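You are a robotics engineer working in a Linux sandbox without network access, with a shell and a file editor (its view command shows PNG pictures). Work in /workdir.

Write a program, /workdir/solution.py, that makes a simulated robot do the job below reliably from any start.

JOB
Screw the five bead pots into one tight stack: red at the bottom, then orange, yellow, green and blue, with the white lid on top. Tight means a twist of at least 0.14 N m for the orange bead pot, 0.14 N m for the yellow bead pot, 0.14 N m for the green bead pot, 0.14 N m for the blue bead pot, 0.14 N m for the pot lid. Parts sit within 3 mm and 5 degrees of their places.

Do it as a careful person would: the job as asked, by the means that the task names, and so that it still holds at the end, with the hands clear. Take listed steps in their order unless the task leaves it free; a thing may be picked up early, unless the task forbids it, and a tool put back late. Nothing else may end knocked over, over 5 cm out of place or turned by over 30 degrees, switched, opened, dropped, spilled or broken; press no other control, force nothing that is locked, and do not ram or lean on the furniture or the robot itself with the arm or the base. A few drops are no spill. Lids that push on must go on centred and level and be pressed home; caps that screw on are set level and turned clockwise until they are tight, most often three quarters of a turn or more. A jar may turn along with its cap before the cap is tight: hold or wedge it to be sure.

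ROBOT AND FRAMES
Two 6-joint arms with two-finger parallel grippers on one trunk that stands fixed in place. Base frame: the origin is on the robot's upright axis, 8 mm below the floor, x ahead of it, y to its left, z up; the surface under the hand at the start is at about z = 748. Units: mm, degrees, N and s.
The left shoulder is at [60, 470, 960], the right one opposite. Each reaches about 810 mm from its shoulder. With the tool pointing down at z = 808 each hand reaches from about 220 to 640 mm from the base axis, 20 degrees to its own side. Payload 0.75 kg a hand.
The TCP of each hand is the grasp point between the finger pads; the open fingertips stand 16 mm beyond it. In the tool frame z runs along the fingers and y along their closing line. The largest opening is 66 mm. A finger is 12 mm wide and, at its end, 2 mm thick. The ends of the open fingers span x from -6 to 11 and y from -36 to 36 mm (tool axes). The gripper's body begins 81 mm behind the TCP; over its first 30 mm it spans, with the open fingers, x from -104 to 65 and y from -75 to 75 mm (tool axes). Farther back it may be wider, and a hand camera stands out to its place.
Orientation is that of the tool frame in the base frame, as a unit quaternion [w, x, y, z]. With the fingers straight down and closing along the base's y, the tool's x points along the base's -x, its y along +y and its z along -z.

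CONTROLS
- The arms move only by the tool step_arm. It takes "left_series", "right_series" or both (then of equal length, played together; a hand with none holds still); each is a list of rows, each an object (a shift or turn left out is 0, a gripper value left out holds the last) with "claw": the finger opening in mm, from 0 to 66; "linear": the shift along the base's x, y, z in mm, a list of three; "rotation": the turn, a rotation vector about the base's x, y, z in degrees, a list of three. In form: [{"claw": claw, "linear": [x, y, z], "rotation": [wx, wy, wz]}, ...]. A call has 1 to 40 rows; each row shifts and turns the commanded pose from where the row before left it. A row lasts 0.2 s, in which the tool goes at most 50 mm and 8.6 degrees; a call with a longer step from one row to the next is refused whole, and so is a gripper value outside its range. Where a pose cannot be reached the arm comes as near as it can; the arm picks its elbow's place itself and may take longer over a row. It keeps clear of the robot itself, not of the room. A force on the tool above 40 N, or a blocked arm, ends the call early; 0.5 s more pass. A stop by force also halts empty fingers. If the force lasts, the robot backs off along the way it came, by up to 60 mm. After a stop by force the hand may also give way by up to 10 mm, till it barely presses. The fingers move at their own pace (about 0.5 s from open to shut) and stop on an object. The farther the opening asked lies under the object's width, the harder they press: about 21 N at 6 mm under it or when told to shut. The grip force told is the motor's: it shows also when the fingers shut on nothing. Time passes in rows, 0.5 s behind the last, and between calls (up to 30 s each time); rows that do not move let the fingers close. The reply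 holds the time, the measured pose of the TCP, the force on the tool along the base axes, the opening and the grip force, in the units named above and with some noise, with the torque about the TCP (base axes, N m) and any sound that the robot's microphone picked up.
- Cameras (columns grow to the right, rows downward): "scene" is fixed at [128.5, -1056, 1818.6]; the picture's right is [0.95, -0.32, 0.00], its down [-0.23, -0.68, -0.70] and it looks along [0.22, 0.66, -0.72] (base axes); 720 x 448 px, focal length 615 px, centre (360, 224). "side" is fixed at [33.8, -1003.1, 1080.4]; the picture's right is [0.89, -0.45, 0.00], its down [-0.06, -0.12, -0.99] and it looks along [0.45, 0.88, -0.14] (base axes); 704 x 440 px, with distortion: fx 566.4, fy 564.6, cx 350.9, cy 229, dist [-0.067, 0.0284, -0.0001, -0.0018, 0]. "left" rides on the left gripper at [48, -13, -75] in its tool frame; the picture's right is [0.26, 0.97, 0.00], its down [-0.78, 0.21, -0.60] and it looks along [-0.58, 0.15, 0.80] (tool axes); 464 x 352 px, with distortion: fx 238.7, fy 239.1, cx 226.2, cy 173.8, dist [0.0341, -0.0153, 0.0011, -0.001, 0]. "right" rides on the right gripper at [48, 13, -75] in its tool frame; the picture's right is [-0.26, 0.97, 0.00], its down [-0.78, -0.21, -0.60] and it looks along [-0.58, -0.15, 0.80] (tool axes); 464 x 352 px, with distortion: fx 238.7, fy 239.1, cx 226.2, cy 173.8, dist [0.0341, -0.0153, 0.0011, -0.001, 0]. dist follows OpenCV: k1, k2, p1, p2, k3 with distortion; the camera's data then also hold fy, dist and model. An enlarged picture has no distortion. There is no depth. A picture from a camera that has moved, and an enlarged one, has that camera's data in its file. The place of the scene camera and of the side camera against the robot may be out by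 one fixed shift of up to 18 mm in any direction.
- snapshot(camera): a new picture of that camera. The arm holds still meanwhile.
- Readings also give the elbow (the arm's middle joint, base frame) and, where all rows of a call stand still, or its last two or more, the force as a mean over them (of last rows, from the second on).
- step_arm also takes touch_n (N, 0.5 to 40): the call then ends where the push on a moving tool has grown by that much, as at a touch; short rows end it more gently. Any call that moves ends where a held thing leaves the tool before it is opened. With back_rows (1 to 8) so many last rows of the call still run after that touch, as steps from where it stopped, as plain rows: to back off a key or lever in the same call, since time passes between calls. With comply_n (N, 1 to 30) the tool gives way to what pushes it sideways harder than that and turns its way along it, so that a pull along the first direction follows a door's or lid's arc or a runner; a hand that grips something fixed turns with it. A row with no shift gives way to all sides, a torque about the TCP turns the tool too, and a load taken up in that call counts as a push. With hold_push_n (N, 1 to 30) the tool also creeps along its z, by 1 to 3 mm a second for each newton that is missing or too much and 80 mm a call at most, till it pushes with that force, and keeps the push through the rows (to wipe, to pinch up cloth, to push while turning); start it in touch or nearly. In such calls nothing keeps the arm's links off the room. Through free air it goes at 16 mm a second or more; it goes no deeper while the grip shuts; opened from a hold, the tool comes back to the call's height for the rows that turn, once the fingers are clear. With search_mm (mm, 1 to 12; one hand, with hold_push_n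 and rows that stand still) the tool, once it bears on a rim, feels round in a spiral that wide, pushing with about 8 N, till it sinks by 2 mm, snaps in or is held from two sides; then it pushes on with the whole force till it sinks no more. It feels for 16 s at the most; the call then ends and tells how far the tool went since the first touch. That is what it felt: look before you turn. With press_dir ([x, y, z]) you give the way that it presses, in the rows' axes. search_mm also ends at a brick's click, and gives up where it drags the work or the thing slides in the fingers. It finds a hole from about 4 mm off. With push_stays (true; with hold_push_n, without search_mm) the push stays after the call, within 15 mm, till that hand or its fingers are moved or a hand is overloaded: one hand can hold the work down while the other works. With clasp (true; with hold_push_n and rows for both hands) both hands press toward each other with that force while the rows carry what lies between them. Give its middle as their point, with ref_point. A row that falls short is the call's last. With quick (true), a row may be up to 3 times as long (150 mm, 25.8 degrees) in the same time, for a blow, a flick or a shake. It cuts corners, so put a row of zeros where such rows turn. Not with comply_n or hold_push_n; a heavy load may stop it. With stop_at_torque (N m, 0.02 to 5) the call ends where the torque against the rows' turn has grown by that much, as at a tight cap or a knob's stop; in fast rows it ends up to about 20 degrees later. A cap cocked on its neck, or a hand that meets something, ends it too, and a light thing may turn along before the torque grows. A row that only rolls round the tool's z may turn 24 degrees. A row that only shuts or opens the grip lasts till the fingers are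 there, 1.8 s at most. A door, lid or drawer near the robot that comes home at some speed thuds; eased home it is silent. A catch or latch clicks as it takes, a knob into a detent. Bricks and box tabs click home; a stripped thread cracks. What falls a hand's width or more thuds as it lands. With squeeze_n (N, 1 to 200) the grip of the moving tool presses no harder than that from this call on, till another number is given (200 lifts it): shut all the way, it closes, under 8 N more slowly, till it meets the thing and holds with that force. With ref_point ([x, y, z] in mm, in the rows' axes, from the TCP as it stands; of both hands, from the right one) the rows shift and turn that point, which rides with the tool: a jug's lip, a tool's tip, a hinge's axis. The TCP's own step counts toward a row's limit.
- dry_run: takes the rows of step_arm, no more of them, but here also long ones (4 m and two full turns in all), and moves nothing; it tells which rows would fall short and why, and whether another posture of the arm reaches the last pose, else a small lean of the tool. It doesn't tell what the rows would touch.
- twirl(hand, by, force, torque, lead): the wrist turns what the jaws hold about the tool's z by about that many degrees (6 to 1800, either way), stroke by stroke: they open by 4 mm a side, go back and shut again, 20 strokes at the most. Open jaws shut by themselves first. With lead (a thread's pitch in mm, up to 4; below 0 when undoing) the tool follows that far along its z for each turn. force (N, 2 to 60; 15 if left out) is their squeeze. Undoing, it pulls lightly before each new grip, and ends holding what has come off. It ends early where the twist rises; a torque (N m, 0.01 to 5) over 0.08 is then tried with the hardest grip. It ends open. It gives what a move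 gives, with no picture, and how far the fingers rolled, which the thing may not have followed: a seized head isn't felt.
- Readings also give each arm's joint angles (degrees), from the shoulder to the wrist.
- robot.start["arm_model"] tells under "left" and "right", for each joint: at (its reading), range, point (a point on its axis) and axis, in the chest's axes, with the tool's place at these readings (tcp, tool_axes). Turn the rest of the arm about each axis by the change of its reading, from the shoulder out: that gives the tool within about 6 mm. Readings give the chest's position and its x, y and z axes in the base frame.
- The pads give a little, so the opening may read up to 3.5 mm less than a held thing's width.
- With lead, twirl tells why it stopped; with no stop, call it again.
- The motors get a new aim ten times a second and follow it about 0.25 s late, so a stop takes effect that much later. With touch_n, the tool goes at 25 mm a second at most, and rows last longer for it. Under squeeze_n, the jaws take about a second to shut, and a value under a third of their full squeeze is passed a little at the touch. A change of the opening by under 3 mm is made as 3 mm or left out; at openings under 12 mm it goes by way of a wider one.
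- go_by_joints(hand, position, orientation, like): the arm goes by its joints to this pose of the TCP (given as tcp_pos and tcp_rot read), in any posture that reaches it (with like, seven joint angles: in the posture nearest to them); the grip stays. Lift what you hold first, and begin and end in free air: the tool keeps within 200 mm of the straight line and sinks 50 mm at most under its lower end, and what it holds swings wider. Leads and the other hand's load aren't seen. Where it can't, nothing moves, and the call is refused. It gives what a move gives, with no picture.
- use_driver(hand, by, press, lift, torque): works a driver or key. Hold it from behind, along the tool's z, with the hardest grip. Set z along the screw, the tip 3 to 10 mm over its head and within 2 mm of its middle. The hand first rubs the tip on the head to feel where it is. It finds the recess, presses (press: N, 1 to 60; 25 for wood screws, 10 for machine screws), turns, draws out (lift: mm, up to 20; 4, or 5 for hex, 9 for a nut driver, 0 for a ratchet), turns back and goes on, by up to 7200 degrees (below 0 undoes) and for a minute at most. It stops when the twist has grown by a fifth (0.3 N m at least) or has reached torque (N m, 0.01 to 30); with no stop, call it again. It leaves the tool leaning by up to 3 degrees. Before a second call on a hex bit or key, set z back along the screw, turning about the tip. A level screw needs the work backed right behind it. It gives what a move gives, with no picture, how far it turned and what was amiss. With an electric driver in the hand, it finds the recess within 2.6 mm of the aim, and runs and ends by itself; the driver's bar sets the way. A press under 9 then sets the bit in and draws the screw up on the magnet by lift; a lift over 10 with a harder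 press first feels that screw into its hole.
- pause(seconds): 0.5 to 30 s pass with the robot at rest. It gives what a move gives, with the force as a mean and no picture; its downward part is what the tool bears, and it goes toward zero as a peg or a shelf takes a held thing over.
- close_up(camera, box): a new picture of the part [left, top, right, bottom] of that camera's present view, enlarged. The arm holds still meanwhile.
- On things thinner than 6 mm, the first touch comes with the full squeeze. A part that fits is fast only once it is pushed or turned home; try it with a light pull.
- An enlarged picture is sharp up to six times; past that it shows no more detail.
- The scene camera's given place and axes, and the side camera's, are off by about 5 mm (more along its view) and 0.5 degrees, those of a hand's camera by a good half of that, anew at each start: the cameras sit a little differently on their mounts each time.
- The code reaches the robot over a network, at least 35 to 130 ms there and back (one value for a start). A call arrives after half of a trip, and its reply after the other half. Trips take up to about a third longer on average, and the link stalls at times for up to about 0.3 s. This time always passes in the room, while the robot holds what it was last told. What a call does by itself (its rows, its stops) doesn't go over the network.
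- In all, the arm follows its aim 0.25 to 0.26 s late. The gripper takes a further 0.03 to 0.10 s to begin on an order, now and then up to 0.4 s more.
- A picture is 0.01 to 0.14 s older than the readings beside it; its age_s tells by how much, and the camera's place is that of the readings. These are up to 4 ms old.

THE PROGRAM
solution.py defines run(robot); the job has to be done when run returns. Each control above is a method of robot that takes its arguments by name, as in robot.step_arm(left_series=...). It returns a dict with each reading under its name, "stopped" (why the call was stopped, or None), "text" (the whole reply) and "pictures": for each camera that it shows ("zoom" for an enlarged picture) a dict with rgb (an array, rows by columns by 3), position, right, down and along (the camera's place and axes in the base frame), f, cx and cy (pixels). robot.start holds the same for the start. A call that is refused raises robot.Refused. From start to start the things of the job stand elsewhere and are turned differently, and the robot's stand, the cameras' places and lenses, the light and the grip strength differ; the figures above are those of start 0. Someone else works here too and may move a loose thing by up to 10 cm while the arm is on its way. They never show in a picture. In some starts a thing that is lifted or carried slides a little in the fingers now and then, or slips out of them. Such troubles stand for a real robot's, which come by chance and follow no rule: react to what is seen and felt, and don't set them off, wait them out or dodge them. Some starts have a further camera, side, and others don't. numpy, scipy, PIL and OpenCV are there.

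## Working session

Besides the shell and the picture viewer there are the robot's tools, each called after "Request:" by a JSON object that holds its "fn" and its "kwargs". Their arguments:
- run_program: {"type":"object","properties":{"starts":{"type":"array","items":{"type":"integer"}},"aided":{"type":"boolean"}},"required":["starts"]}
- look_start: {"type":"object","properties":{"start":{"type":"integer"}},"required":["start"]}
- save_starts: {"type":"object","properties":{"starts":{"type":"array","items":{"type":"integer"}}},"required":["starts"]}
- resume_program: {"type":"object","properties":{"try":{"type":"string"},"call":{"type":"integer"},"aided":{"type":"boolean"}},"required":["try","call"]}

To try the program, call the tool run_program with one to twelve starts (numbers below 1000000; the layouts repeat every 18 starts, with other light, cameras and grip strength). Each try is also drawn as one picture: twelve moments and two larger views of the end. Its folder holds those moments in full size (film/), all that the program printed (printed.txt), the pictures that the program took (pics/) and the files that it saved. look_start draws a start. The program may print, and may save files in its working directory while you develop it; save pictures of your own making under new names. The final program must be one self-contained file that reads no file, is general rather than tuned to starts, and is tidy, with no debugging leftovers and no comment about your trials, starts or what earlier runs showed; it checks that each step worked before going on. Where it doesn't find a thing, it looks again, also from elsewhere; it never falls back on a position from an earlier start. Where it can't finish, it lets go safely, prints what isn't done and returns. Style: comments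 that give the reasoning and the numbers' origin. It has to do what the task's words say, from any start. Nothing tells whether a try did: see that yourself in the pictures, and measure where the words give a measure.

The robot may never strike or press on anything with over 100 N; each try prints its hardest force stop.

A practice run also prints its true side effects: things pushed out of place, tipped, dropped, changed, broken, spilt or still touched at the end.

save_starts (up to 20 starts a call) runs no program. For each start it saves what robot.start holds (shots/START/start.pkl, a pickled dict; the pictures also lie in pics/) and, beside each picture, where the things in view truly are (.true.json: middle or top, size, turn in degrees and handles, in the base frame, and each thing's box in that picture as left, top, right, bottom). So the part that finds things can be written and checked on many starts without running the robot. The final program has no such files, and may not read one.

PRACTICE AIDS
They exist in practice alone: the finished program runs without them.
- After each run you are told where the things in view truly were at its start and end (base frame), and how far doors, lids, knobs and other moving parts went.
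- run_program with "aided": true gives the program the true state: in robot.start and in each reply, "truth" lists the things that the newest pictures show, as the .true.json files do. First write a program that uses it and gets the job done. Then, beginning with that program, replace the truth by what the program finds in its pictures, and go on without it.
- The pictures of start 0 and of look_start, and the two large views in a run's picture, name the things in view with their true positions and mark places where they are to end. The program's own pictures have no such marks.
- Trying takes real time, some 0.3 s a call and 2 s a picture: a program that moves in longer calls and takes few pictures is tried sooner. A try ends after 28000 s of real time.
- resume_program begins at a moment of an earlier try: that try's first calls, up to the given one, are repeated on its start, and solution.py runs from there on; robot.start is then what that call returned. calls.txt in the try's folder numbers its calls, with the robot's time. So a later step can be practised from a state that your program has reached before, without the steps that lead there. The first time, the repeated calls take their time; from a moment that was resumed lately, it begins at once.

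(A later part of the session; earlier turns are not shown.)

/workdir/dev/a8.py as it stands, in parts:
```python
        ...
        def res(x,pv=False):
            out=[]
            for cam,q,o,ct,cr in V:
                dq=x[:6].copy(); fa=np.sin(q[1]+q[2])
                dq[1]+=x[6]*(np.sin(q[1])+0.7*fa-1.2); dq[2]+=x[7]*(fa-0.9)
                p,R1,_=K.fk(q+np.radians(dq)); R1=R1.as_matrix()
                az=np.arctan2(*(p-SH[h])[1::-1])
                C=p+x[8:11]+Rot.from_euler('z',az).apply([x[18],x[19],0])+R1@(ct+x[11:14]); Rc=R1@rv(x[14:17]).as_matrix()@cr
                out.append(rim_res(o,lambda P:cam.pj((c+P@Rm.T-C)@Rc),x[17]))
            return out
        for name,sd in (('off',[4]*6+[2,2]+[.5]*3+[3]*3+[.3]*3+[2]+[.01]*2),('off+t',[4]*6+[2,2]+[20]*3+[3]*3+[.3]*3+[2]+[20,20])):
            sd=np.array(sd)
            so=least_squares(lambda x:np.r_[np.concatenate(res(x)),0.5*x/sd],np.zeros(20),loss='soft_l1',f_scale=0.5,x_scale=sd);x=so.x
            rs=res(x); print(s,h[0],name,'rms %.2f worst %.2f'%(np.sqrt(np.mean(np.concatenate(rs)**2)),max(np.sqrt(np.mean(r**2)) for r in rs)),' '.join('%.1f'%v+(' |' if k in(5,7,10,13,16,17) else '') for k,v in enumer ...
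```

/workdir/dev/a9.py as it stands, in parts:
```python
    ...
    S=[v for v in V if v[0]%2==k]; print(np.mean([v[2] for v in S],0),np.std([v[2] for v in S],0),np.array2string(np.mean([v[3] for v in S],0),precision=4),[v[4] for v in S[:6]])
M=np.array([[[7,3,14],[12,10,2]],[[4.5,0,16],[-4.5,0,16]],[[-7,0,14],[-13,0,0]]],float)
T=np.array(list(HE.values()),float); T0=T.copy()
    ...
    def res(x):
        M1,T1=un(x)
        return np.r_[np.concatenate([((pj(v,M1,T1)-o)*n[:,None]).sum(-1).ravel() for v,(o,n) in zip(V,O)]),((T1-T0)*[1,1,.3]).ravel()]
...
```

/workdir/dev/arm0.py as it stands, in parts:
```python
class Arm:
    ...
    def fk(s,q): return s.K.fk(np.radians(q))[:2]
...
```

View /workdir/m.png

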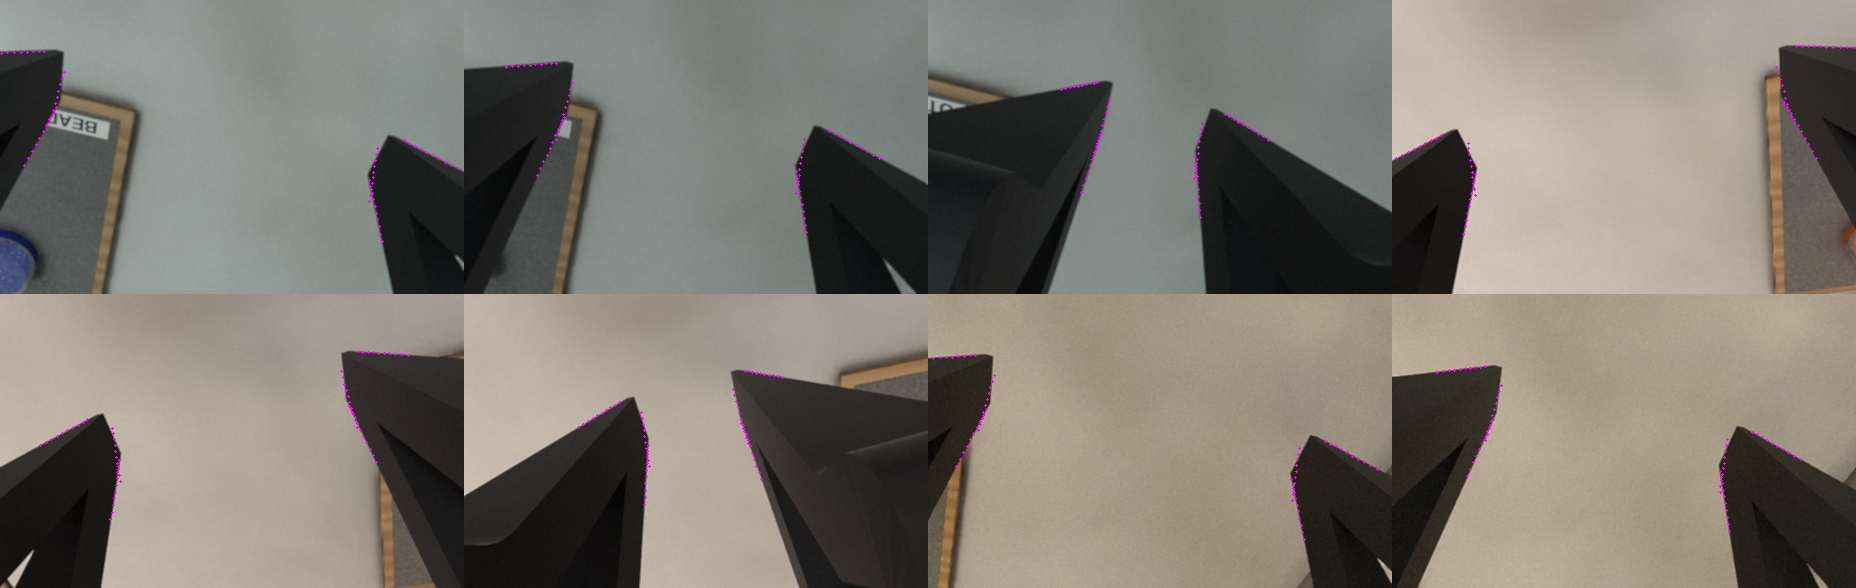

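```bash
cd /workdir; sed -i 's/M=np.array(\[\[\[7,3,14\],\[12,10,2\]\],\[\[4.5,0,16\],\[-4.5,0,16\]\],\[\[-7,0,14\],\[-13,0,0\]\]\],float)/M=np.array([[[9,2.8,14],[11.3,8.3,2]],[[7.2,0,16],[0,0,16]],[[-2.2,0.1,13],[-6.7,1.5,0]]],float)/' dev/a9.py; python3 dev/a9.py | tail -16
python3 - <<'E'
s=open('dev/a8.py').read()
s=s.replace("p,R1,_=K.fk(q+np.radians(dq));","p,R1,J=K.fk(q+np.radians(dq));").replace("Rot.from_euler('z',az).apply([x[18],x[19],0])","J[:3,3:5]@np.radians(x[18:20]-x[3:5])")
s=s.replace("(('off',[4]*6+[2,2]+[.5]*3+[3]*3+[.3]*3+[2]+[.01]*2),('off+t',[4]*6+[2,2]+[20]*3+[3]*3+[.3]*3+[2]+[20,20]))","(('tcp',[4]*6+[2,2]+[10]*3+[3]*3+[.3]*3+[.01]+[3]*2),)").replace("soft_l1","cauchy")
s=s.replace("np.sqrt(np.mean(np.concatenate(rs)**2))","np.median(np.abs(np.concatenate(rs)))").replace("so=least_squares(lambda x:np.r_[np.concatenate(res(x)),0.5*x/sd],np.zeros(20),","x0=least_squares(lambda x:np.r_[np.concatenate(res(x)),0.5*x/sd],np.zeros(20),loss='soft_l1',x_scale=sd).x;so=least_squares(lambda x:np.r_[np.concatenate(res(x)),0.5*x/sd],x0,")
exec(s)
E
```

```text
3 0.2498791482810102
[[ 8.99  2.8  14.   11.28  8.36  2.  ]
 [ 7.2   0.03 15.84  0.   -0.07 15.61]
 [-2.08  0.22 13.   -6.74  1.53  0.  ]]
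[[-3.53 -0.49  2.32 -0.03  0.21 -1.98]
 [-2.79 -1.5   0.34 -0.09  0.3   0.64]
 [ 4.87 -0.63 -2.34  0.47  0.37 -1.44]
 [-4.21 -1.31  3.82  0.49  0.29  0.42]
 [-1.45 -0.97  1.34 -1.05  1.23  0.84]
 [ 0.84  4.05  2.04  0.74  0.25  0.24]
 [ 4.29 -3.54 -0.68  0.19  0.36 -0.88]
 [-3.06  1.3   2.87 -0.16  0.7   1.67]
 [-0.72 -0.17  4.03 -0.22 -0.27  1.53]
 [ 1.05 -0.6  -2.15 -0.15 -0.3  -1.15]
 [ 2.63  1.76  0.37 -0.37  0.56  0.27]
 [-0.54  0.67  2.2   0.06  0.57 -0.3 ]]
0 l tcp rms 0.20 worst 0.52 -0.2 0.3 0.3 0.5 0.1 -0.0 | 0.1 1.8 | 5.3 2.1 4.6 | -3.4 -0.6 3.0 | 0.1 0.1 -0.0 | -0.6 | 1.4 -0.2
0 r tcp rms 0.16 worst 0.41 0.6 0.4 -0.1 -2.7 0.2 0.6 | 0.0 0.6 | 1.7 3.2 0.8 | -2.6 -1.7 -0.9 | 0.0 -0.1 0.0 | -0.5 | -2.3 0.1
1 l tcp rms 0.15 worst 0.51 -0.5 -0.1 0.4 1.3 0.4 -1.4 | 0.2 0.2 | 2.0 1.7 0.1 | 4.5 -0.9 -2.4 | 0.1 0.2 0.0 | -0.0 | 1.7 -0.1
1 r tcp rms 0.16 worst 0.91 0.7 0.6 -0.0 -2.7 0.9 -2.7 | -0.1 0.7 | 6.4 1.5 3.6 | -4.7 -1.4 2.9 | 0.1 0.3 0.0 | -0.5 | -2.0 1.0
5 l tcp rms 0.19 worst 9.75 0.7 0.9 -1.7 -2.9 3.5 3.3 | -0.5 0.1 | 10.4 -0.9 1.2 | -1.0 -2.0 4.1 | -0.2 -0.1 -0.0 | 0.0 | -1.9 5.0
5 r tcp rms 0.16 worst 0.77 0.5 -0.3 -0.6 -0.9 -0.6 -1.1 | 0.2 -1.8 | -6.8 0.6 -4.9 | 0.0 3.8 2.6 | 0.0 0.3 -0.0 | 0.6 | -1.4 -0.4
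9 l tcp rms 0.17 worst 0.48 -0.6 -0.6 0.4 2.3 0.4 -0.1 | 0.2 0.2 | -1.0 0.5 -2.3 | 4.2 -3.9 0.1 | -0.2 -0.1 0.0 | 0.0 | 1.4 0.1
9 r tcp rms 0.18 worst 0.45 0.9 0.2 0.6 -3.2 -3.3 -0.1 | 0.1 1.0 | -6.0 1.0 -0.2 | -3.1 0.6 -0.3 | -0.3 -0.0 -0.0 | -0.6 | -2.5 -3.4
10 l tcp rms 0.16 worst 2.16 0.6 0.3 -0.7 -1.8 -1.6 -2.6 | 0.1 0.3 | -8.1 -1.6 -2.9 | -0.6 0.1 2.6 | 0.2 -0.1 0.0 | -0.0 | -1.8 -1.4
10 r tcp rms 0.15 worst 4.61 -1.1 0.0 0.3 3.2 2.4 2.9 | -0.0 0.8 | 11.4 -3.5 3.4 | 1.2 -0.1 -1.1 | 0.1 0.2 0.0 | 0.0 | 3.6 2.6
16 l tcp rms 0.16 worst 0.42 -0.9 -0.3 -0.1 2.8 1.4 -0.0 | 0.1 0.2 | 4.6 0.7 -2.2 | 3.0 1.2 0.2 | -0.3 -0.3 -0.0 | 0.0 | 2.6 1.6
16 r tcp rms 0.15 worst 14.47 -0.8 -0.5 -0.1 2.6 0.3 2.4 | 0.2 -0.9 | -0.5 -1.0 -3.2 | -0.6 0.0 2.9 | -0.3 -0.1 0.0 | 0.0 | 2.3 0.5
```

```bash
cd /workdir && ls . dev runs | head -100
```

```text
.:
dev
m.png
m_scene.png
m_side.png
mk.sh
mont.py
pics
runs
shots
solution.py
start0
summ.py

dev:
a2.py
a3.py
a4.py
a5.py
a6.py
a7.py
a8.py
a9.py
arm0.py
e1.py
e2.py
e3.py
e4.py
e5.py
e6.py
e7.py
e8.py
kin.py
lib0.py
rim.py
rimobs.pkl
vis0.py

runs:
002_start7
003_start7
004_start7
005_start7
006_start7
007_start7
008_start7
009_start7
010_start7
012_start0
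012_start1
012_start10
012_start16
012_start5
012_start9
```

```bash
cd /workdir && cat mk.sh dev/lib0.py dev/kin.py dev/arm0.py dev/vis0.py dev/rim.py
```

```text
cat dev/lib0.py dev/kin.py dev/vis0.py dev/arm0.py dev/$1.py > solution.py
import numpy as np, pickle, time
from scipy.spatial.transform import Rotation as Rot
np.set_printoptions(precision=2,suppress=True,linewidth=200)
DOWN=Rot.from_matrix(np.diag([-1.,1,-1]))
SH={'left':np.array([60,470,960.]),'right':np.array([60,-470,960.])}
def rz(a): return Rot.from_euler('z',a,degrees=True)
def rv(v): return Rot.from_rotvec(v,degrees=True)
class B:
    def __init__(s,robot):
        s.r=robot; s.last=robot.start; s.log=[]; s.truth={}
        s.note('start',{},robot.start)
    def note(s,name,kw,r):
        if 'left_tcp_pos' in r: s.last=r
        for t in r.get('truth') or []: s.truth[t['name']]=t
        s.log.append((name,kw,{k:v for k,v in r.items()},{k:v for k,v in s.last.items() if k not in('pictures','text')}))
    def call(s,name,**kw):
        r=getattr(s.r,name)(**kw); s.note(name,kw,r)
        if r.get('stopped'): print('  STOPPED',name,r['stopped'])
        return r
    def save(s): pickle.dump(s.log,open('log.pkl','wb'))
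    def pos(s,h): return np.array(s.last[h+'_tcp_pos'])
    def rot(s,h): return Rot.from_quat(s.last[h+'_tcp_rot'],scalar_first=True)
    def T(s,n):
        for k,t in s.truth.items():
            if n in k and 'pot' in k: return t
    def ts(s,*ns): return ' | '.join('%s %s y%d t%s'%(n[:3],[int(v) for v in s.T(n)['centre']],s.T(n)['yaw'],s.T(n)['tilt']) for n in ns)
    def st(s,h,tag=''):
        r=s.last
        print(tag,'#%d'%(len(s.log)-1),'p',s.pos(h),'z',np.degrees(s.rot(h).apply([0,0,1])[:2]),'F',r.get(h+'_mean force',r[h+'_ft_force']),'M',r[h+'_moment'],'w',r[h+'_gripper_width'],r[h+'_gripper_force'],'j7',r[h+'_joint angles'][6])
    def rel(s,h,d=(0,0,0),w=(0,0,0),claw=None,v=30,wv=8,hold=0,**kw):
        d=np.array(d,float);w=np.array(w,float)
        n=max(1,int(np.ceil(max(np.linalg.norm(d)/v,np.linalg.norm(w)/wv))))
        rows=[{'linear':(d/n).tolist(),'rotation':(w/n).tolist()} for i in range(n)]+[{'linear':[0,0,0]}]*hold
        if claw is not None: rows[0]['claw']=claw
        while rows:
            r=s.call('step_arm',**{h+'_series':rows[:40]},**kw); rows=rows[40:]
            if r['stopped']: break
        return r
    def go(s,h,p,R=None,it=1,**kw):
        for i in range(it):
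            w=(0,0,0) if R is None else (R*s.rot(h).inv()).as_rotvec(degrees=True)
            r=s.rel(h,np.array(p)-s.pos(h),w,**kw)
        return r
    def claw(s,h,c,**kw): return s.call('step_arm',**{h+'_series':[{'claw':c}]},**kw)
    def snap(s,c): return s.call('snapshot',camera=c)['pictures'][c]
    def zoom_at(s,c,P,half=60):
        p=s.r.start['pictures'][c] if c in s.r.start['pictures'] else s.cams(c)
        d=np.array(P)-p['position']; z=d@p['along']
        u=p['cx']+p['f']*(d@p['right'])/z; v=p['cy']+p['f']*(d@p['down'])/z
        H,W=p['rgb'].shape[:2]; hv=half*H/W
        u=np.clip(u,half,W-half); v=np.clip(v,hv,H-hv)
        return s.call('close_up',camera=c,box=[int(u-half),int(v-hv),int(u+half),int(v+hv)])['pictures']['zoom']
    def cams(s,c):
        if not hasattr(s,'_c'): s._c={}
        if c not in s._c: s._c[c]=s.snap(c)
        return s._c[c]
def extra(r):
    return [l for l in r['text'].split('\n') if not l.startswith(('left_','right_','chest','t:'))]
def run(robot):
    b=B(robot)
    try: main(b)
    finally: b.save()
class Kin:
    IDX=[0,1,3,4,5,6]
    def __init__(s,m,chest):
        s.at=np.radians(m['at'])[s.IDX]; s.ax=np.array(m['axis'])[s.IDX]; s.ax/=np.linalg.norm(s.ax,axis=1)[:,None]
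        s.pt=np.array(m['point'])[s.IDX]+chest; s.tcp=np.array(m['tcp'])+chest
        s.R=Rot.from_matrix(np.array(m['tool_axes']).T).as_matrix()
    def fk(s,q):
        R=np.eye(3);t=np.zeros(3);A=[];P=[]
        Ms=Rot.from_rotvec(s.ax*(q-s.at)[:,None]).as_matrix()
        for a,p,M in zip(s.ax,s.pt,Ms):
            A.append(R@a);P.append(R@p+t)
            t=t+R@(p-M@p);R=R@M
        p=R@s.tcp+t;A=np.array(A)
        J=np.vstack([np.cross(A,p-np.array(P)).T,A.T])
        return p,Rot.from_matrix(R@s.R),J
    def ik(s,p,R,q):
        W=np.array([1,1,1,200,200,200.])
        for i in range(60):
            p1,R1,J=s.fk(q);e=np.r_[p-p1,(R*R1.inv()).as_rotvec()]*W
            if np.linalg.norm(e)<1e-3: break
            J=J*W[:,None]
            d=np.linalg.solve(J.T@J+np.eye(6)*4,J.T@e)
            q=q+d*min(1,0.3/np.abs(d).max())
        return q
AM={'left': {'at': [49.84, 5.68, 0.0, 77.42, 0.01, 98.14, 49.66], 'range': [[-175.0, 175.0], [-104.0, 70.0], [0.0, 0.0], [2.0, 178.0], [-175.0, 175.0], [-105.0, 126.0], [-175.0, 175.0]], 'point': [[60.0, 470.0, -48.1], [60.0, 470.0, 0.0], [60.0, 470.0, 0.0], [117.4, 402.0, 292.6], [245.4, 250.3, 316.6], [309.5, 174.4, 328.7], [308.0, 176.1, 223.9]], 'axis': [[0.0, 0.0, -1.0], [0.7642, 0.6449, 0.0], [0.0, 0.0, 0.0], [0.7642, 0.6449, 0.0], [-0.6403, 0.7587, -0.1201], [0.7642, 0.6449, -0.0002], [0.0141, -0.0164, 0.9998]], 'slides': [False, False, False, False, False, False, False], 'tcp': [306.7, 177.7, 129.0], 'tool_axes': [[-0.9999, 0.0022, 0.0134], [0.0024, 0.9999, 0.0164], [-0.0134, 0.0164, -0.9998]]}, 'right': {'at': [54.56, 28.71, 0.0, 66.43, 0.07, 86.22, 54.08], 'range': [[-175.0, 175.0], [-104.0, 70.0], [0.0, 0.0], [2.0, 178.0], [-175.0, 175.0], [-105.0, 126.0], [-175.0, 175.0]], 'point': [[60.0, -470.0, -48.0], [60.0, -470.0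, 0.0], [60.0, -470.0, 0.0], [173.8, -310.0, 234.5], [289.3, -147.7, 216.6], [347.1, -66.6, 207.7], [345.5, -68.5, 102.9]], 'axis': [[0.0, 0.0, 1.0], [-0.8148, 0.5798, 0.0], [0.0, 0.0, 0.0], [-0.8148, 0.5798, 0.0], [0.5775, 0.8115, -0.0895], [-0.8147, 0.5799, 0.0012], [-0.0147, -0.0186, -0.9997]], 'slides': [False, False, False, False, False, False, False], 'tcp': [344.2, -70.3, 8.0], 'tool_axes': [[-0.9999, -0.0074, 0.014], [-0.0077, 0.9998, -0.0185], [-0.0139, -0.0186, -0.9997]]}}
class Arm:
    FR=np.array([0.33,0.85,0.7,0.25,0.4,0.45])
    def __init__(s,b,h):
        s.b=b;s.h=h;s.K=Kin(b.r.start.get('arm_model',AM)[h],np.array([0,0,960.]))
        s.edge=np.array([-s.FR,s.FR]); s.P=None
    def p(s): return s.b.pos(s.h)
    def R(s): return s.b.rot(s.h)
    def q(s): return np.degrees(s.K.ik(s.p(),s.R(),np.radians(s.b.last[s.h+'_joint angles'])[s.K.IDX]))
    def ik(s,p,R):
        q=np.degrees(s.K.ik(np.array(p,float),R,np.radians(s.q()))); q[5]=(q[5]+180)%360-180; return q
    def fk(s,q): return s.K.fk(np.radians(q))[:2]
    def sag(s,q): return np.array([0,-0.5-1.25*np.sin(np.radians(q[1])),-0.5,0,0,0])
    def sync(s,p=None,R=None):
        q=s.q() if p is None else s.ik(p,R); s.qc=q+s.sag(q); s.P,s.Q=s.fk(s.qc)
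        s.b.call('go_by_joints',hand=s.h,position=s.P.tolist(),orientation=s.Q.as_quat(scalar_first=True).tolist())
    def rows(s,poses):
        out=[]
        for P,Q in poses:
            out.append({'linear':(P-s.P).tolist(),'rotation':(Q*s.Q.inv()).as_rotvec(degrees=True).tolist()}); s.P,s.Q=P,Q
        return out
    def send(s,rows,**kw):
        while rows:
            r=s.b.call('step_arm',**{s.h+'_series':rows[:40]},**kw); rows=rows[40:]
            if 'out of reach' in r['text']: print(extra(r)); raise SystemExit
            if r['stopped']: break
        return r
    def cmd(s,qc,v=30,wv=7,hold=0,n=1,**kw):
        q0=s.qc; s.qc=qc; F=[s.fk(q0+(qc-q0)*t) for t in np.linspace(0,1,5)]
        d=4*max(np.linalg.norm(a[0]-c[0]) for a,c in zip(F,F[1:])); w=4*max(np.degrees((a[1]*c[1].inv()).magnitude()) for a,c in zip(F,F[1:]))
        n=max(n,int(np.ceil(max(d/v,w/wv))))
        return s.send(s.rows([s.fk(q0+(qc-q0)*t) for t in list(np.arange(1,n+1)/n)+[1]*hold]),**kw)
    def move(s,p,R,**kw):
        qt=s.ik(p,R); q0=s.q(); e=qt-q0; up=(e>0).astype(int); j=np.arange(6)
        act=np.abs(e)>np.array([.04,.04,.06,.12,.12,.3])
        qc=np.where(act,qt+s.sag(qt)+s.edge[up,j],s.qc+s.sag(qt)-s.sag(q0))
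        r=s.cmd(qc,**kw)
        q=s.q(); lag=qc-q-s.sag(q)
        sg=2*up-1
        new=np.clip(lag*sg,0.3*s.FR,2*s.FR)*sg
        s.edge[up,j]=np.where(act,s.edge[up,j]+0.7*(new-s.edge[up,j]),s.edge[up,j])
        s.b.log[-1][1]['dbg']=(qt,q0,q,qc,lag)
        return r
    def settle(s,p,R,n=6,tol=0.7,verbose=False,**kw):
        es=[]
        for i in range(n):
            s.move(p,R,**kw); kw={'n':2}
            e=np.linalg.norm(s.p()-p); a=np.degrees((s.R()*R.inv()).magnitude()); es.append((round(float(e),1),round(float(a),1)))
            if e<tol and a<0.5: break
        if verbose: print(es)
    def roll(s,a,wv=12,**kw):
        n=int(np.ceil(abs(a)/wv)); z=s.Q.apply([0,0,1.])
        s.qc=s.qc+[0,0,0,0,0,a*np.sign(s.K.ax[5]@s.K.R[:,2])]
        return s.send(s.rows([(s.P,rv(z*a*(i+1)/n)*s.Q) for i in range(n)]),**kw)
    def orient(s,p,lean=0,yaw=0):
        d=np.array(p[:2])-SH[s.h][:2]; az=np.degrees(np.arctan2(d[1],d[0]))
        return rz(az)*rv([0,-lean,0])*rz(yaw)*DOWN
    KP=np.array([43,265,227,10.4,37.1,10.4])
    def pressq(s,q,F):
        J=s.K.fk(np.radians(q))[2]; tau=J[:3].T@np.array([0,0,-F])/1000
        return np.degrees(tau/s.KP)
import cv2
from scipy.optimize import least_squares
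class Cam:
    def __init__(s,p):
        s.rgb=np.asarray(p['rgb']); s.C=np.array(p['position'],float)
        s.R=Rot.from_matrix(np.array([p['right'],p['down'],p['along']]).T)
        s.f=np.array([p['f'],p.get('fy',p['f'])]); s.c=np.array([p['cx'],p['cy']]); s.d=np.array(p.get('dist',np.zeros(5)))
    def pj(s,X):
        x=X[...,0]/X[...,2];y=X[...,1]/X[...,2];r=np.minimum(x*x+y*y,2.5);k1,k2,p1,p2,k3=s.d
        g=1+k1*r+k2*r*r+k3*r**3
        return np.stack([x*g+2*p1*x*y+p2*(r+2*x*x),y*g+p1*(r+2*y*y)+2*p2*x*y],-1)*s.f+s.c-0.5
    def proj(s,P,e=np.zeros(6)):
        R=(rv(e[3:])*s.R).as_matrix()
        X=(P-s.C-e[:3])@R
        X[...,2]=np.maximum(X[...,2],1)
        return s.pj(X)
LAY={'red':(0,0),'orange':(40,-200),'yellow':(-30,120),'green':(-30,-120),'blue':(40,200),'lid':(60,-75)}
def board_pose(tr):
    A=[];Bv=[]
    for n,l in LAY.items():
        t=[t for t in tr if n in t['name'] and 'pot' in t['name']]
        if t: A.append(l);Bv.append(t[0]['centre'][:2]);z=t[0]['foot_top_z'][0]
    A=np.array(A,float);Bv=np.array(Bv);a=A-A.mean(0);b=Bv-Bv.mean(0)
    th=np.arctan2((a[:,0]*b[:,1]-a[:,1]*b[:,0]).sum(),(a*b).sum())
    R=Rot.from_euler('z',th)
    return np.r_[Bv.mean(0),z]-R.apply(np.r_[A.mean(0),0]),R
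def samp(img,uv):
    sh=uv.shape[:-1]; uv=uv.reshape(-1,sh[-1],2).astype(np.float32)
    o=cv2.remap(img,uv[...,0],uv[...,1],cv2.INTER_LINEAR,borderValue=0)
    return o.reshape(sh+img.shape[2:])
from scipy.ndimage import uniform_filter1d, gaussian_filter1d
HALF=np.array([102.,272.])
def rim_points(step=8):
    P=[];N=[]
    for ax in (0,1):
        for sg in (-1,1):
            for t in np.arange(-HALF[1-ax]+10,HALF[1-ax]-9,step):
                p=np.zeros(3);n=np.zeros(3);p[ax]=sg*HALF[ax];p[1-ax]=t;n[ax]=sg;P.append(p);N.append(n)
    return np.array(P),np.array(N)
RP,RN=rim_points()
def find_rim(rgb,proj,W):
    d=np.arange(-W-14,W+22,0.5)
    uv=proj(RP[:,None]+RN[:,None]*d[None,:,None])
    H,Wd=rgb.shape[:2]
    im=samp(cv2.GaussianBlur(rgb.astype(np.float32),(0,0),0.7),uv)
    ins=(uv[...,0]>2)&(uv[...,0]<Wd-3)&(uv[...,1]>2)&(uv[...,1]<H-3)
    lg=np.log(im+6); w=uniform_filter1d(lg[...,0]-lg[...,2],9,axis=1); r=uniform_filter1d(lg[...,0],9,axis=1)
    i=np.where(np.abs(d)<=W)[0]
    felt,wood,tab=i-9,i+8,i+36
    sc=np.minimum(w[:,wood]-w[:,felt],1.5*(w[:,wood]-w[:,tab]))
    dr=r[:,wood]-r[:,felt]
    sc=np.where(ins[:,i-18]&ins[:,tab]&(dr>0.12)&(dr<1.0)&(np.abs(r[:,felt]-r[:,i-18])<0.3)&(r[:,tab]>r[:,felt]-0.3),sc,0)
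    k=sc.argmax(1); out=[]
    g=gaussian_filter1d(im[...,0],1.5,axis=1,order=1)
    for n in np.where(sc.max(1)>0.2)[0]:
        c=i[k[n]]; j=c-6+g[n,c-6:c+6].argmax(); a,b,e=g[n,j-1:j+2]
        if not(b>=a and b>=e and b>0): continue
        t=0.5*(a-e)/(a-2*b+e-1e-9)
        u=uv[n,j]+t*(uv[n,j+1]-uv[n,j-1])/2
        tg=proj(RP[n]+RN[n]*d[j]+np.cross(RN[n],[0,0,1]))-uv[n,j]; tg/=np.linalg.norm(tg)
        out.append((n,u[0],u[1],-tg[1],tg[0]))
    return np.array(out).reshape(-1,5)
def rim_res(o,proj,grow=0):
    n=o[:,0].astype(int)
    return ((proj(RP[n]+grow*RN[n])-o[:,1:3])*o[:,3:]).sum(1)
```

```bash
cd /workdir && cat dev/a8.py dev/a9.py dev/e8.py dev/e7.py; cat mont.py; ls runs/012_start0/pics | head -80; nproc; free -g
```

```text
for f in ('lib0','kin','vis0','rim'): exec(open(f'/workdir/dev/{f}.py').read())
import sys
OUT=pickle.load(open('/workdir/dev/rimobs.pkl','rb'))
for s in (0,1,5,9,10,16):
    L=pickle.load(open(f'/workdir/runs/012_start{s}/log.pkl','rb'))
    c,R=board_pose(L[0][2]['truth']);Rm=R.as_matrix()
    for h in ('left','right'):
        K=Kin(L[0][2]['arm_model'][h],np.array([0,0,960.]));V=[]
        for i,o,e in OUT[s,h]:
            if len(o)<15: continue
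            n,kw,r,last=L[i];cam=Cam(r['pictures'][h])
            tcp=np.array(last[h+'_tcp_pos']);RT=Rot.from_quat(last[h+'_tcp_rot'],scalar_first=True)
            q=K.ik(tcp,RT,np.radians(last[h+'_joint angles'])[K.IDX]); p,R0,_=K.fk(q)
            V.append((cam,q,o,R0.inv().apply(cam.C-p),(R0.inv()*cam.R).as_matrix()))
        def res(x,pv=False):
            out=[]
            for cam,q,o,ct,cr in V:
                dq=x[:6].copy(); fa=np.sin(q[1]+q[2])
                dq[1]+=x[6]*(np.sin(q[1])+0.7*fa-1.2); dq[2]+=x[7]*(fa-0.9)
                p,R1,_=K.fk(q+np.radians(dq)); R1=R1.as_matrix()
                az=np.arctan2(*(p-SH[h])[1::-1])
                C=p+x[8:11]+Rot.from_euler('z',az).apply([x[18],x[19],0])+R1@(ct+x[11:14]); Rc=R1@rv(x[14:17]).as_matrix()@cr
                out.append(rim_res(o,lambda P:cam.pj((c+P@Rm.T-C)@Rc),x[17]))
            return out
        for name,sd in (('off',[4]*6+[2,2]+[.5]*3+[3]*3+[.3]*3+[2]+[.01]*2),('off+t',[4]*6+[2,2]+[20]*3+[3]*3+[.3]*3+[2]+[20,20])):
            sd=np.array(sd)
            so=least_squares(lambda x:np.r_[np.concatenate(res(x)),0.5*x/sd],np.zeros(20),loss='soft_l1',f_scale=0.5,x_scale=sd);x=so.x
            rs=res(x); print(s,h[0],name,'rms %.2f worst %.2f'%(np.sqrt(np.mean(np.concatenate(rs)**2)),max(np.sqrt(np.mean(r**2)) for r in rs)),' '.join('%.1f'%v+(' |' if k in(5,7,10,13,16,17) else '') for k,v in enumerate(x)))
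for f in ('lib0','kin','vis0','rim'): exec(open(f'/workdir/dev/{f}.py').read())
HE={(0,'left'):(-3.5,-.7,4.3),(0,'right'):(-2.7,-1.8,-.3),(1,'left'):(4.4,-1,-.9),(1,'right'):(-4.7,-1.6,3.4),(5,'left'):(-.4,-2.2,.5),(5,'right'):(.1,3.8,1.8),(9,'left'):(4.1,-3.9,.2),(9,'right'):(-2.9,.6,1.2),(10,'left'):(-.5,.1,2.5),(10,'right'):(1.2,-.3,-1),(16,'left'):(3,1.2,.1),(16,'right'):(-.6,.1,2.5)}
def NOM(d,h):
    cam=Cam(d['pictures'][h]);RT=Rot.from_quat(d[h+'_tcp_rot'],scalar_first=True)
    return RT.inv().apply(cam.C-d[h+'_tcp_pos']),(RT.inv()*cam.R).as_matrix()
V=[];keys=list(HE)
for s in (0,1,5,9,10,16):
    L=pickle.load(open(f'/workdir/runs/012_start{s}/log.pkl','rb'))
    Z=[(kw['camera'],r['pictures']['zoom'],l) for n,kw,r,l in L if n=='close_up']
    for h,p,l in Z[3:6]+Z[9:12]:
        cam=Cam(p);RT=Rot.from_quat(l[h+'_tcp_rot'],scalar_first=True)
        V.append((keys.index((s,h)),cam,*NOM(L[0][2],h),l[h+'_gripper_width']))
for k in (0,1):
    S=[v for v in V if v[0]%2==k]; print(np.mean([v[2] for v in S],0),np.std([v[2] for v in S],0),np.array2string(np.mean([v[3] for v in S],0),precision=4),[v[4] for v in S[:6]])
M=np.array([[[9,2.8,14],[11.3,8.3,2]],[[7.2,0,16],[0,0,16]],[[-2.2,0.1,13],[-6.7,1.5,0]]],float)
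T=np.array(list(HE.values()),float); T0=T.copy()
def pts(M,w):
    t=np.linspace(0,1,10)[:,None];P=[]
    for sg in (1,-1):
        for a,b in M: P.append((a+(b-a)*t+[0,w/2,0])*[1,sg,1])
    return np.array(P)
def pj(v,M,T): return v[1].pj((pts(M,v[4])-v[2]-T[v[0]])@v[3])
for W in (25,15,15,15,8,8,4,3):
    O=[]
    for v in V:
        uv=pj(v,M,T);tg=uv[:,-1]-uv[:,0];tg/=np.linalg.norm(tg,axis=1)[:,None];n=np.stack([-tg[:,1],tg[:,0]],-1)
        d=np.arange(-W,W+.1,.25);g=np.log(v[1].rgb.astype(np.float32).mean(2)+40)
        pr=samp(g,(uv[:,:,None]+n[:,None,None]*d[:,None]).reshape(60,-1,2))
        gr=np.abs(gaussian_filter1d(pr,4,axis=1,order=1));k=gr.argmax(1).reshape(6,10)
        O.append((uv+n[:,None]*d[k][...,None],n))
    def un(x):
        M1=M.copy();M1[0,:,:2]+=x[:4].reshape(2,2);M1[1,:,1:]+=x[4:8].reshape(2,2);M1[2,:,:2]+=x[8:12].reshape(2,2)
        return M1,T+x[12:].reshape(-1,3)
    def res(x):
        M1,T1=un(x)
        return np.r_[np.concatenate([((pj(v,M1,T1)-o)*n[:,None]).sum(-1).ravel() for v,(o,n) in zip(V,O)]),((T1-T0)*[1,1,.3]).ravel()]
    so=least_squares(res,np.zeros(48),loss='soft_l1');M,T=un(so.x);print(W,np.median(np.abs(so.fun)))
print(M.reshape(3,6));print(np.c_[T,T-T0])

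ims=[]
for v in V[:6]+V[12:14]:
    im=v[1].rgb.copy()
    for u in pj(v,M,T).reshape(-1,2): cv2.circle(im,tuple(int(round(x)) for x in u),1,(255,0,255),-1)
    ims.append(im[60:])
cv2.imwrite('m.png',np.vstack([np.hstack(ims[:4]),np.hstack(ims[4:])])[...,::-1])
def main(b):
    arms={h:Arm(b,h) for h in ('left','right')}
    arms['right'].sync([300,-330,980],DOWN); arms['left'].sync([300,330,980],DOWN)
    b.snap('scene')
    C=lambda n: np.array(b.T(n)['centre'])
    zb=b.T('red')['foot_top_z'][0]
    for h,sg in (('left',1),('right',-1)):
        A=arms[h]
        for p,yaw,lean in (((330,200,1000),0,0),((460,220,980),-30,0),((480,240,930),-90,0),((430,130,930),40,0),((430,100,930),-170,0),((300,0,1000),0,0),((340,0,940),0,0),((340,0,940),-50,0),((340,0,940),50,0),((340,0,880),50,0),((340,0,880),-50,0),((340,0,830),0,0),((420,40,930),-45,20)):
            p=np.array(p)*[1,sg,1.]; A.move(p,rz(sg*yaw)*rv([0,-lean,0])*DOWN,hold=2); b.snap(h)
        for n,lean in ((('red',20),('yellow',0),('blue',0)) if sg>0 else (('green',5),('lid',25),('orange',0))):
            g=np.r_[C(n)[:2],zb+22]; R=A.orient(g,lean)
            for dz in (100,40):
                A.move(g+[0,0,dz],R,hold=2); b.snap(h)
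            b.call('close_up',camera=h,box=[116,20,348,196])
            A.move(g+[0,0,100],R)
        A.move([300,sg*330,980],DOWN); b.snap(h); b.call('close_up',camera=h,box=[116,40,348,216])
        b.claw(h,49); b.call('close_up',camera=h,box=[116,40,348,216])
        b.claw(h,20); b.call('close_up',camera=h,box=[116,40,348,216]); b.claw(h,66)
def main(b):
    A=Arm(b,'right');h='right'
    R=A.orient(A.p()); p0=A.p(); A.sync(p0,R)
    C=lambda n: np.array(b.T(n)['centre'])
    for off,tilt in (((0,7),0),((0,-5),0),((-4,0),0),((0,3),0),((2,0),0),((0,0),9),((0,0),6),((0,0),3)):
        R1=rv([0,tilt,0])*R
        for i in range(8):
            e=C('red')+[off[0],off[1],42]-C('orange')
            if np.abs(e[:2]).max()<0.5 and i>0: break
            A.move(A.p()+e,R1,n=4)
        p=A.p(); o=[]
        for dz in (0,2,4,6,8,10):
            if dz: A.move(p-[0,0,dz],R1,n=4)
            o.append(' '.join('%d'%v for v in C('orange')-C('red')))
        q=A.q(); A.cmd(q+A.sag(q)+A.pressq(q,10),n=6,hold=3)
        print(off,tilt,o,b.ts('orange','red'),extra(b.last)[1:])
        A.cmd(q+A.sag(q),n=3); r=A.roll(-40,wv=5)
        A.edge=np.array([-A.FR,A.FR]); A.move(A.p()+[0,0,12],rz(40)*R1,n=8); print('   ',b.ts('orange','red'))
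        if C('red')[2]>758: break
import sys
from PIL import Image
out=sys.argv[1]; n=int(sys.argv[2]); sc=float(sys.argv[3]); fs=sys.argv[4:]
from PIL import ImageDraw
ims=[Image.open(f).convert('RGB') for f in fs]
ims=[i.resize((int(i.width*sc),int(i.height*sc)),Image.LANCZOS) for i in ims]
w=max(i.width for i in ims);h=max(i.height for i in ims)
W=Image.new('RGB',(w*n,h*((len(ims)+n-1)//n)))
for k,i in enumerate(ims):
    ImageDraw.Draw(i).text((3,3),fs[k].split('/')[-1][:-4],fill=(255,255,0))
    W.paste(i,((k%n)*w,(k//n)*h))
W.save(out)
000_left.json
000_left.png
000_right.json
000_right.png
000_scene.json
000_scene.png
000_side.json
000_side.png
003_scene.json
003_scene.png
005_left.json
005_left.png
007_left.json
007_left.png
010_left.json
010_left.png
012_left.json
012_left.png
016_left.json
016_left.png
019_left.json
019_left.png
021_left.json
021_left.png
023_left.json
023_left.png
026_left.json
026_left.png
028_left.json
028_left.png
031_left.json
031_left.png
033_left.json
033_left.png
036_left.json
036_left.png
038_left.json
038_left.png
040_left.json
040_left.png
041_zoom.json
041_zoom.png
045_left.json
045_left.png
047_left.json
047_left.png
048_zoom.json
048_zoom.png
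052_left.json
052_left.png
054_left.json
054_left.png
055_zoom.json
055_zoom.png
059_left.json
059_left.png
060_zoom.json
060_zoom.png
062_zoom.json
062_zoom.png
064_zoom.json
064_zoom.png
068_right.json
068_right.png
070_right.json
070_right.png
073_right.json
073_right.png
075_right.json
075_right.png
079_right.json
079_right.png
082_right.json
082_right.png
084_right.json
084_right.png
086_right.json
086_right.png
089_right.json
089_right.png
2
               total        used        free      shared  buff/cache   available
Mem:               3           0           3           0           0           3
Swap:              0           0           0
```

View /workdir/start0/pics/000_scene.png

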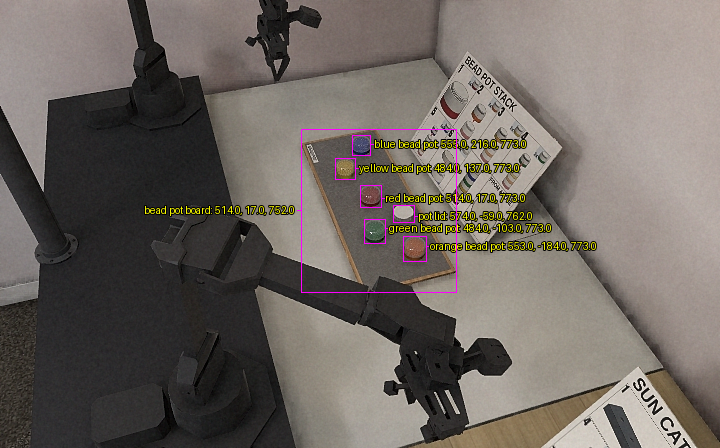

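```bash
cd /workdir && P=runs/012_start0/pics; ls $P | grep png | tail -32 | tr '\n' ' '; python3 mont.py m.png 3 1 $P/010_left.png $P/038_left.png $P/040_left.png $P/041_zoom.png $P/045_left.png $P/047_left.png $P/048_zoom.png $P/055_zoom.png $P/026_left.png; ls runs/005_start7/pics | grep png | tr '\n' ' '
```

```text
054_left.png 055_zoom.png 059_left.png 060_zoom.png 062_zoom.png 064_zoom.png 068_right.png 070_right.png 073_right.png 075_right.png 079_right.png 082_right.png 084_right.png 086_right.png 089_right.png 091_right.png 094_right.png 096_right.png 098_right.png 101_right.png 103_right.png 104_zoom.png 107_right.png 110_right.png 111_zoom.png 114_right.png 116_right.png 117_zoom.png 121_right.png 122_zoom.png 124_zoom.png 126_zoom.png 000_left.png 000_right.png 000_scene.png 000_side.png 096_left.png 104_left.png 105_zoom.png 109_left.png 110_zoom.png 139_right.png 146_right.png 147_zoom.png 151_right.png 152_zoom.png 160_right.png 161_zoom.png 
```

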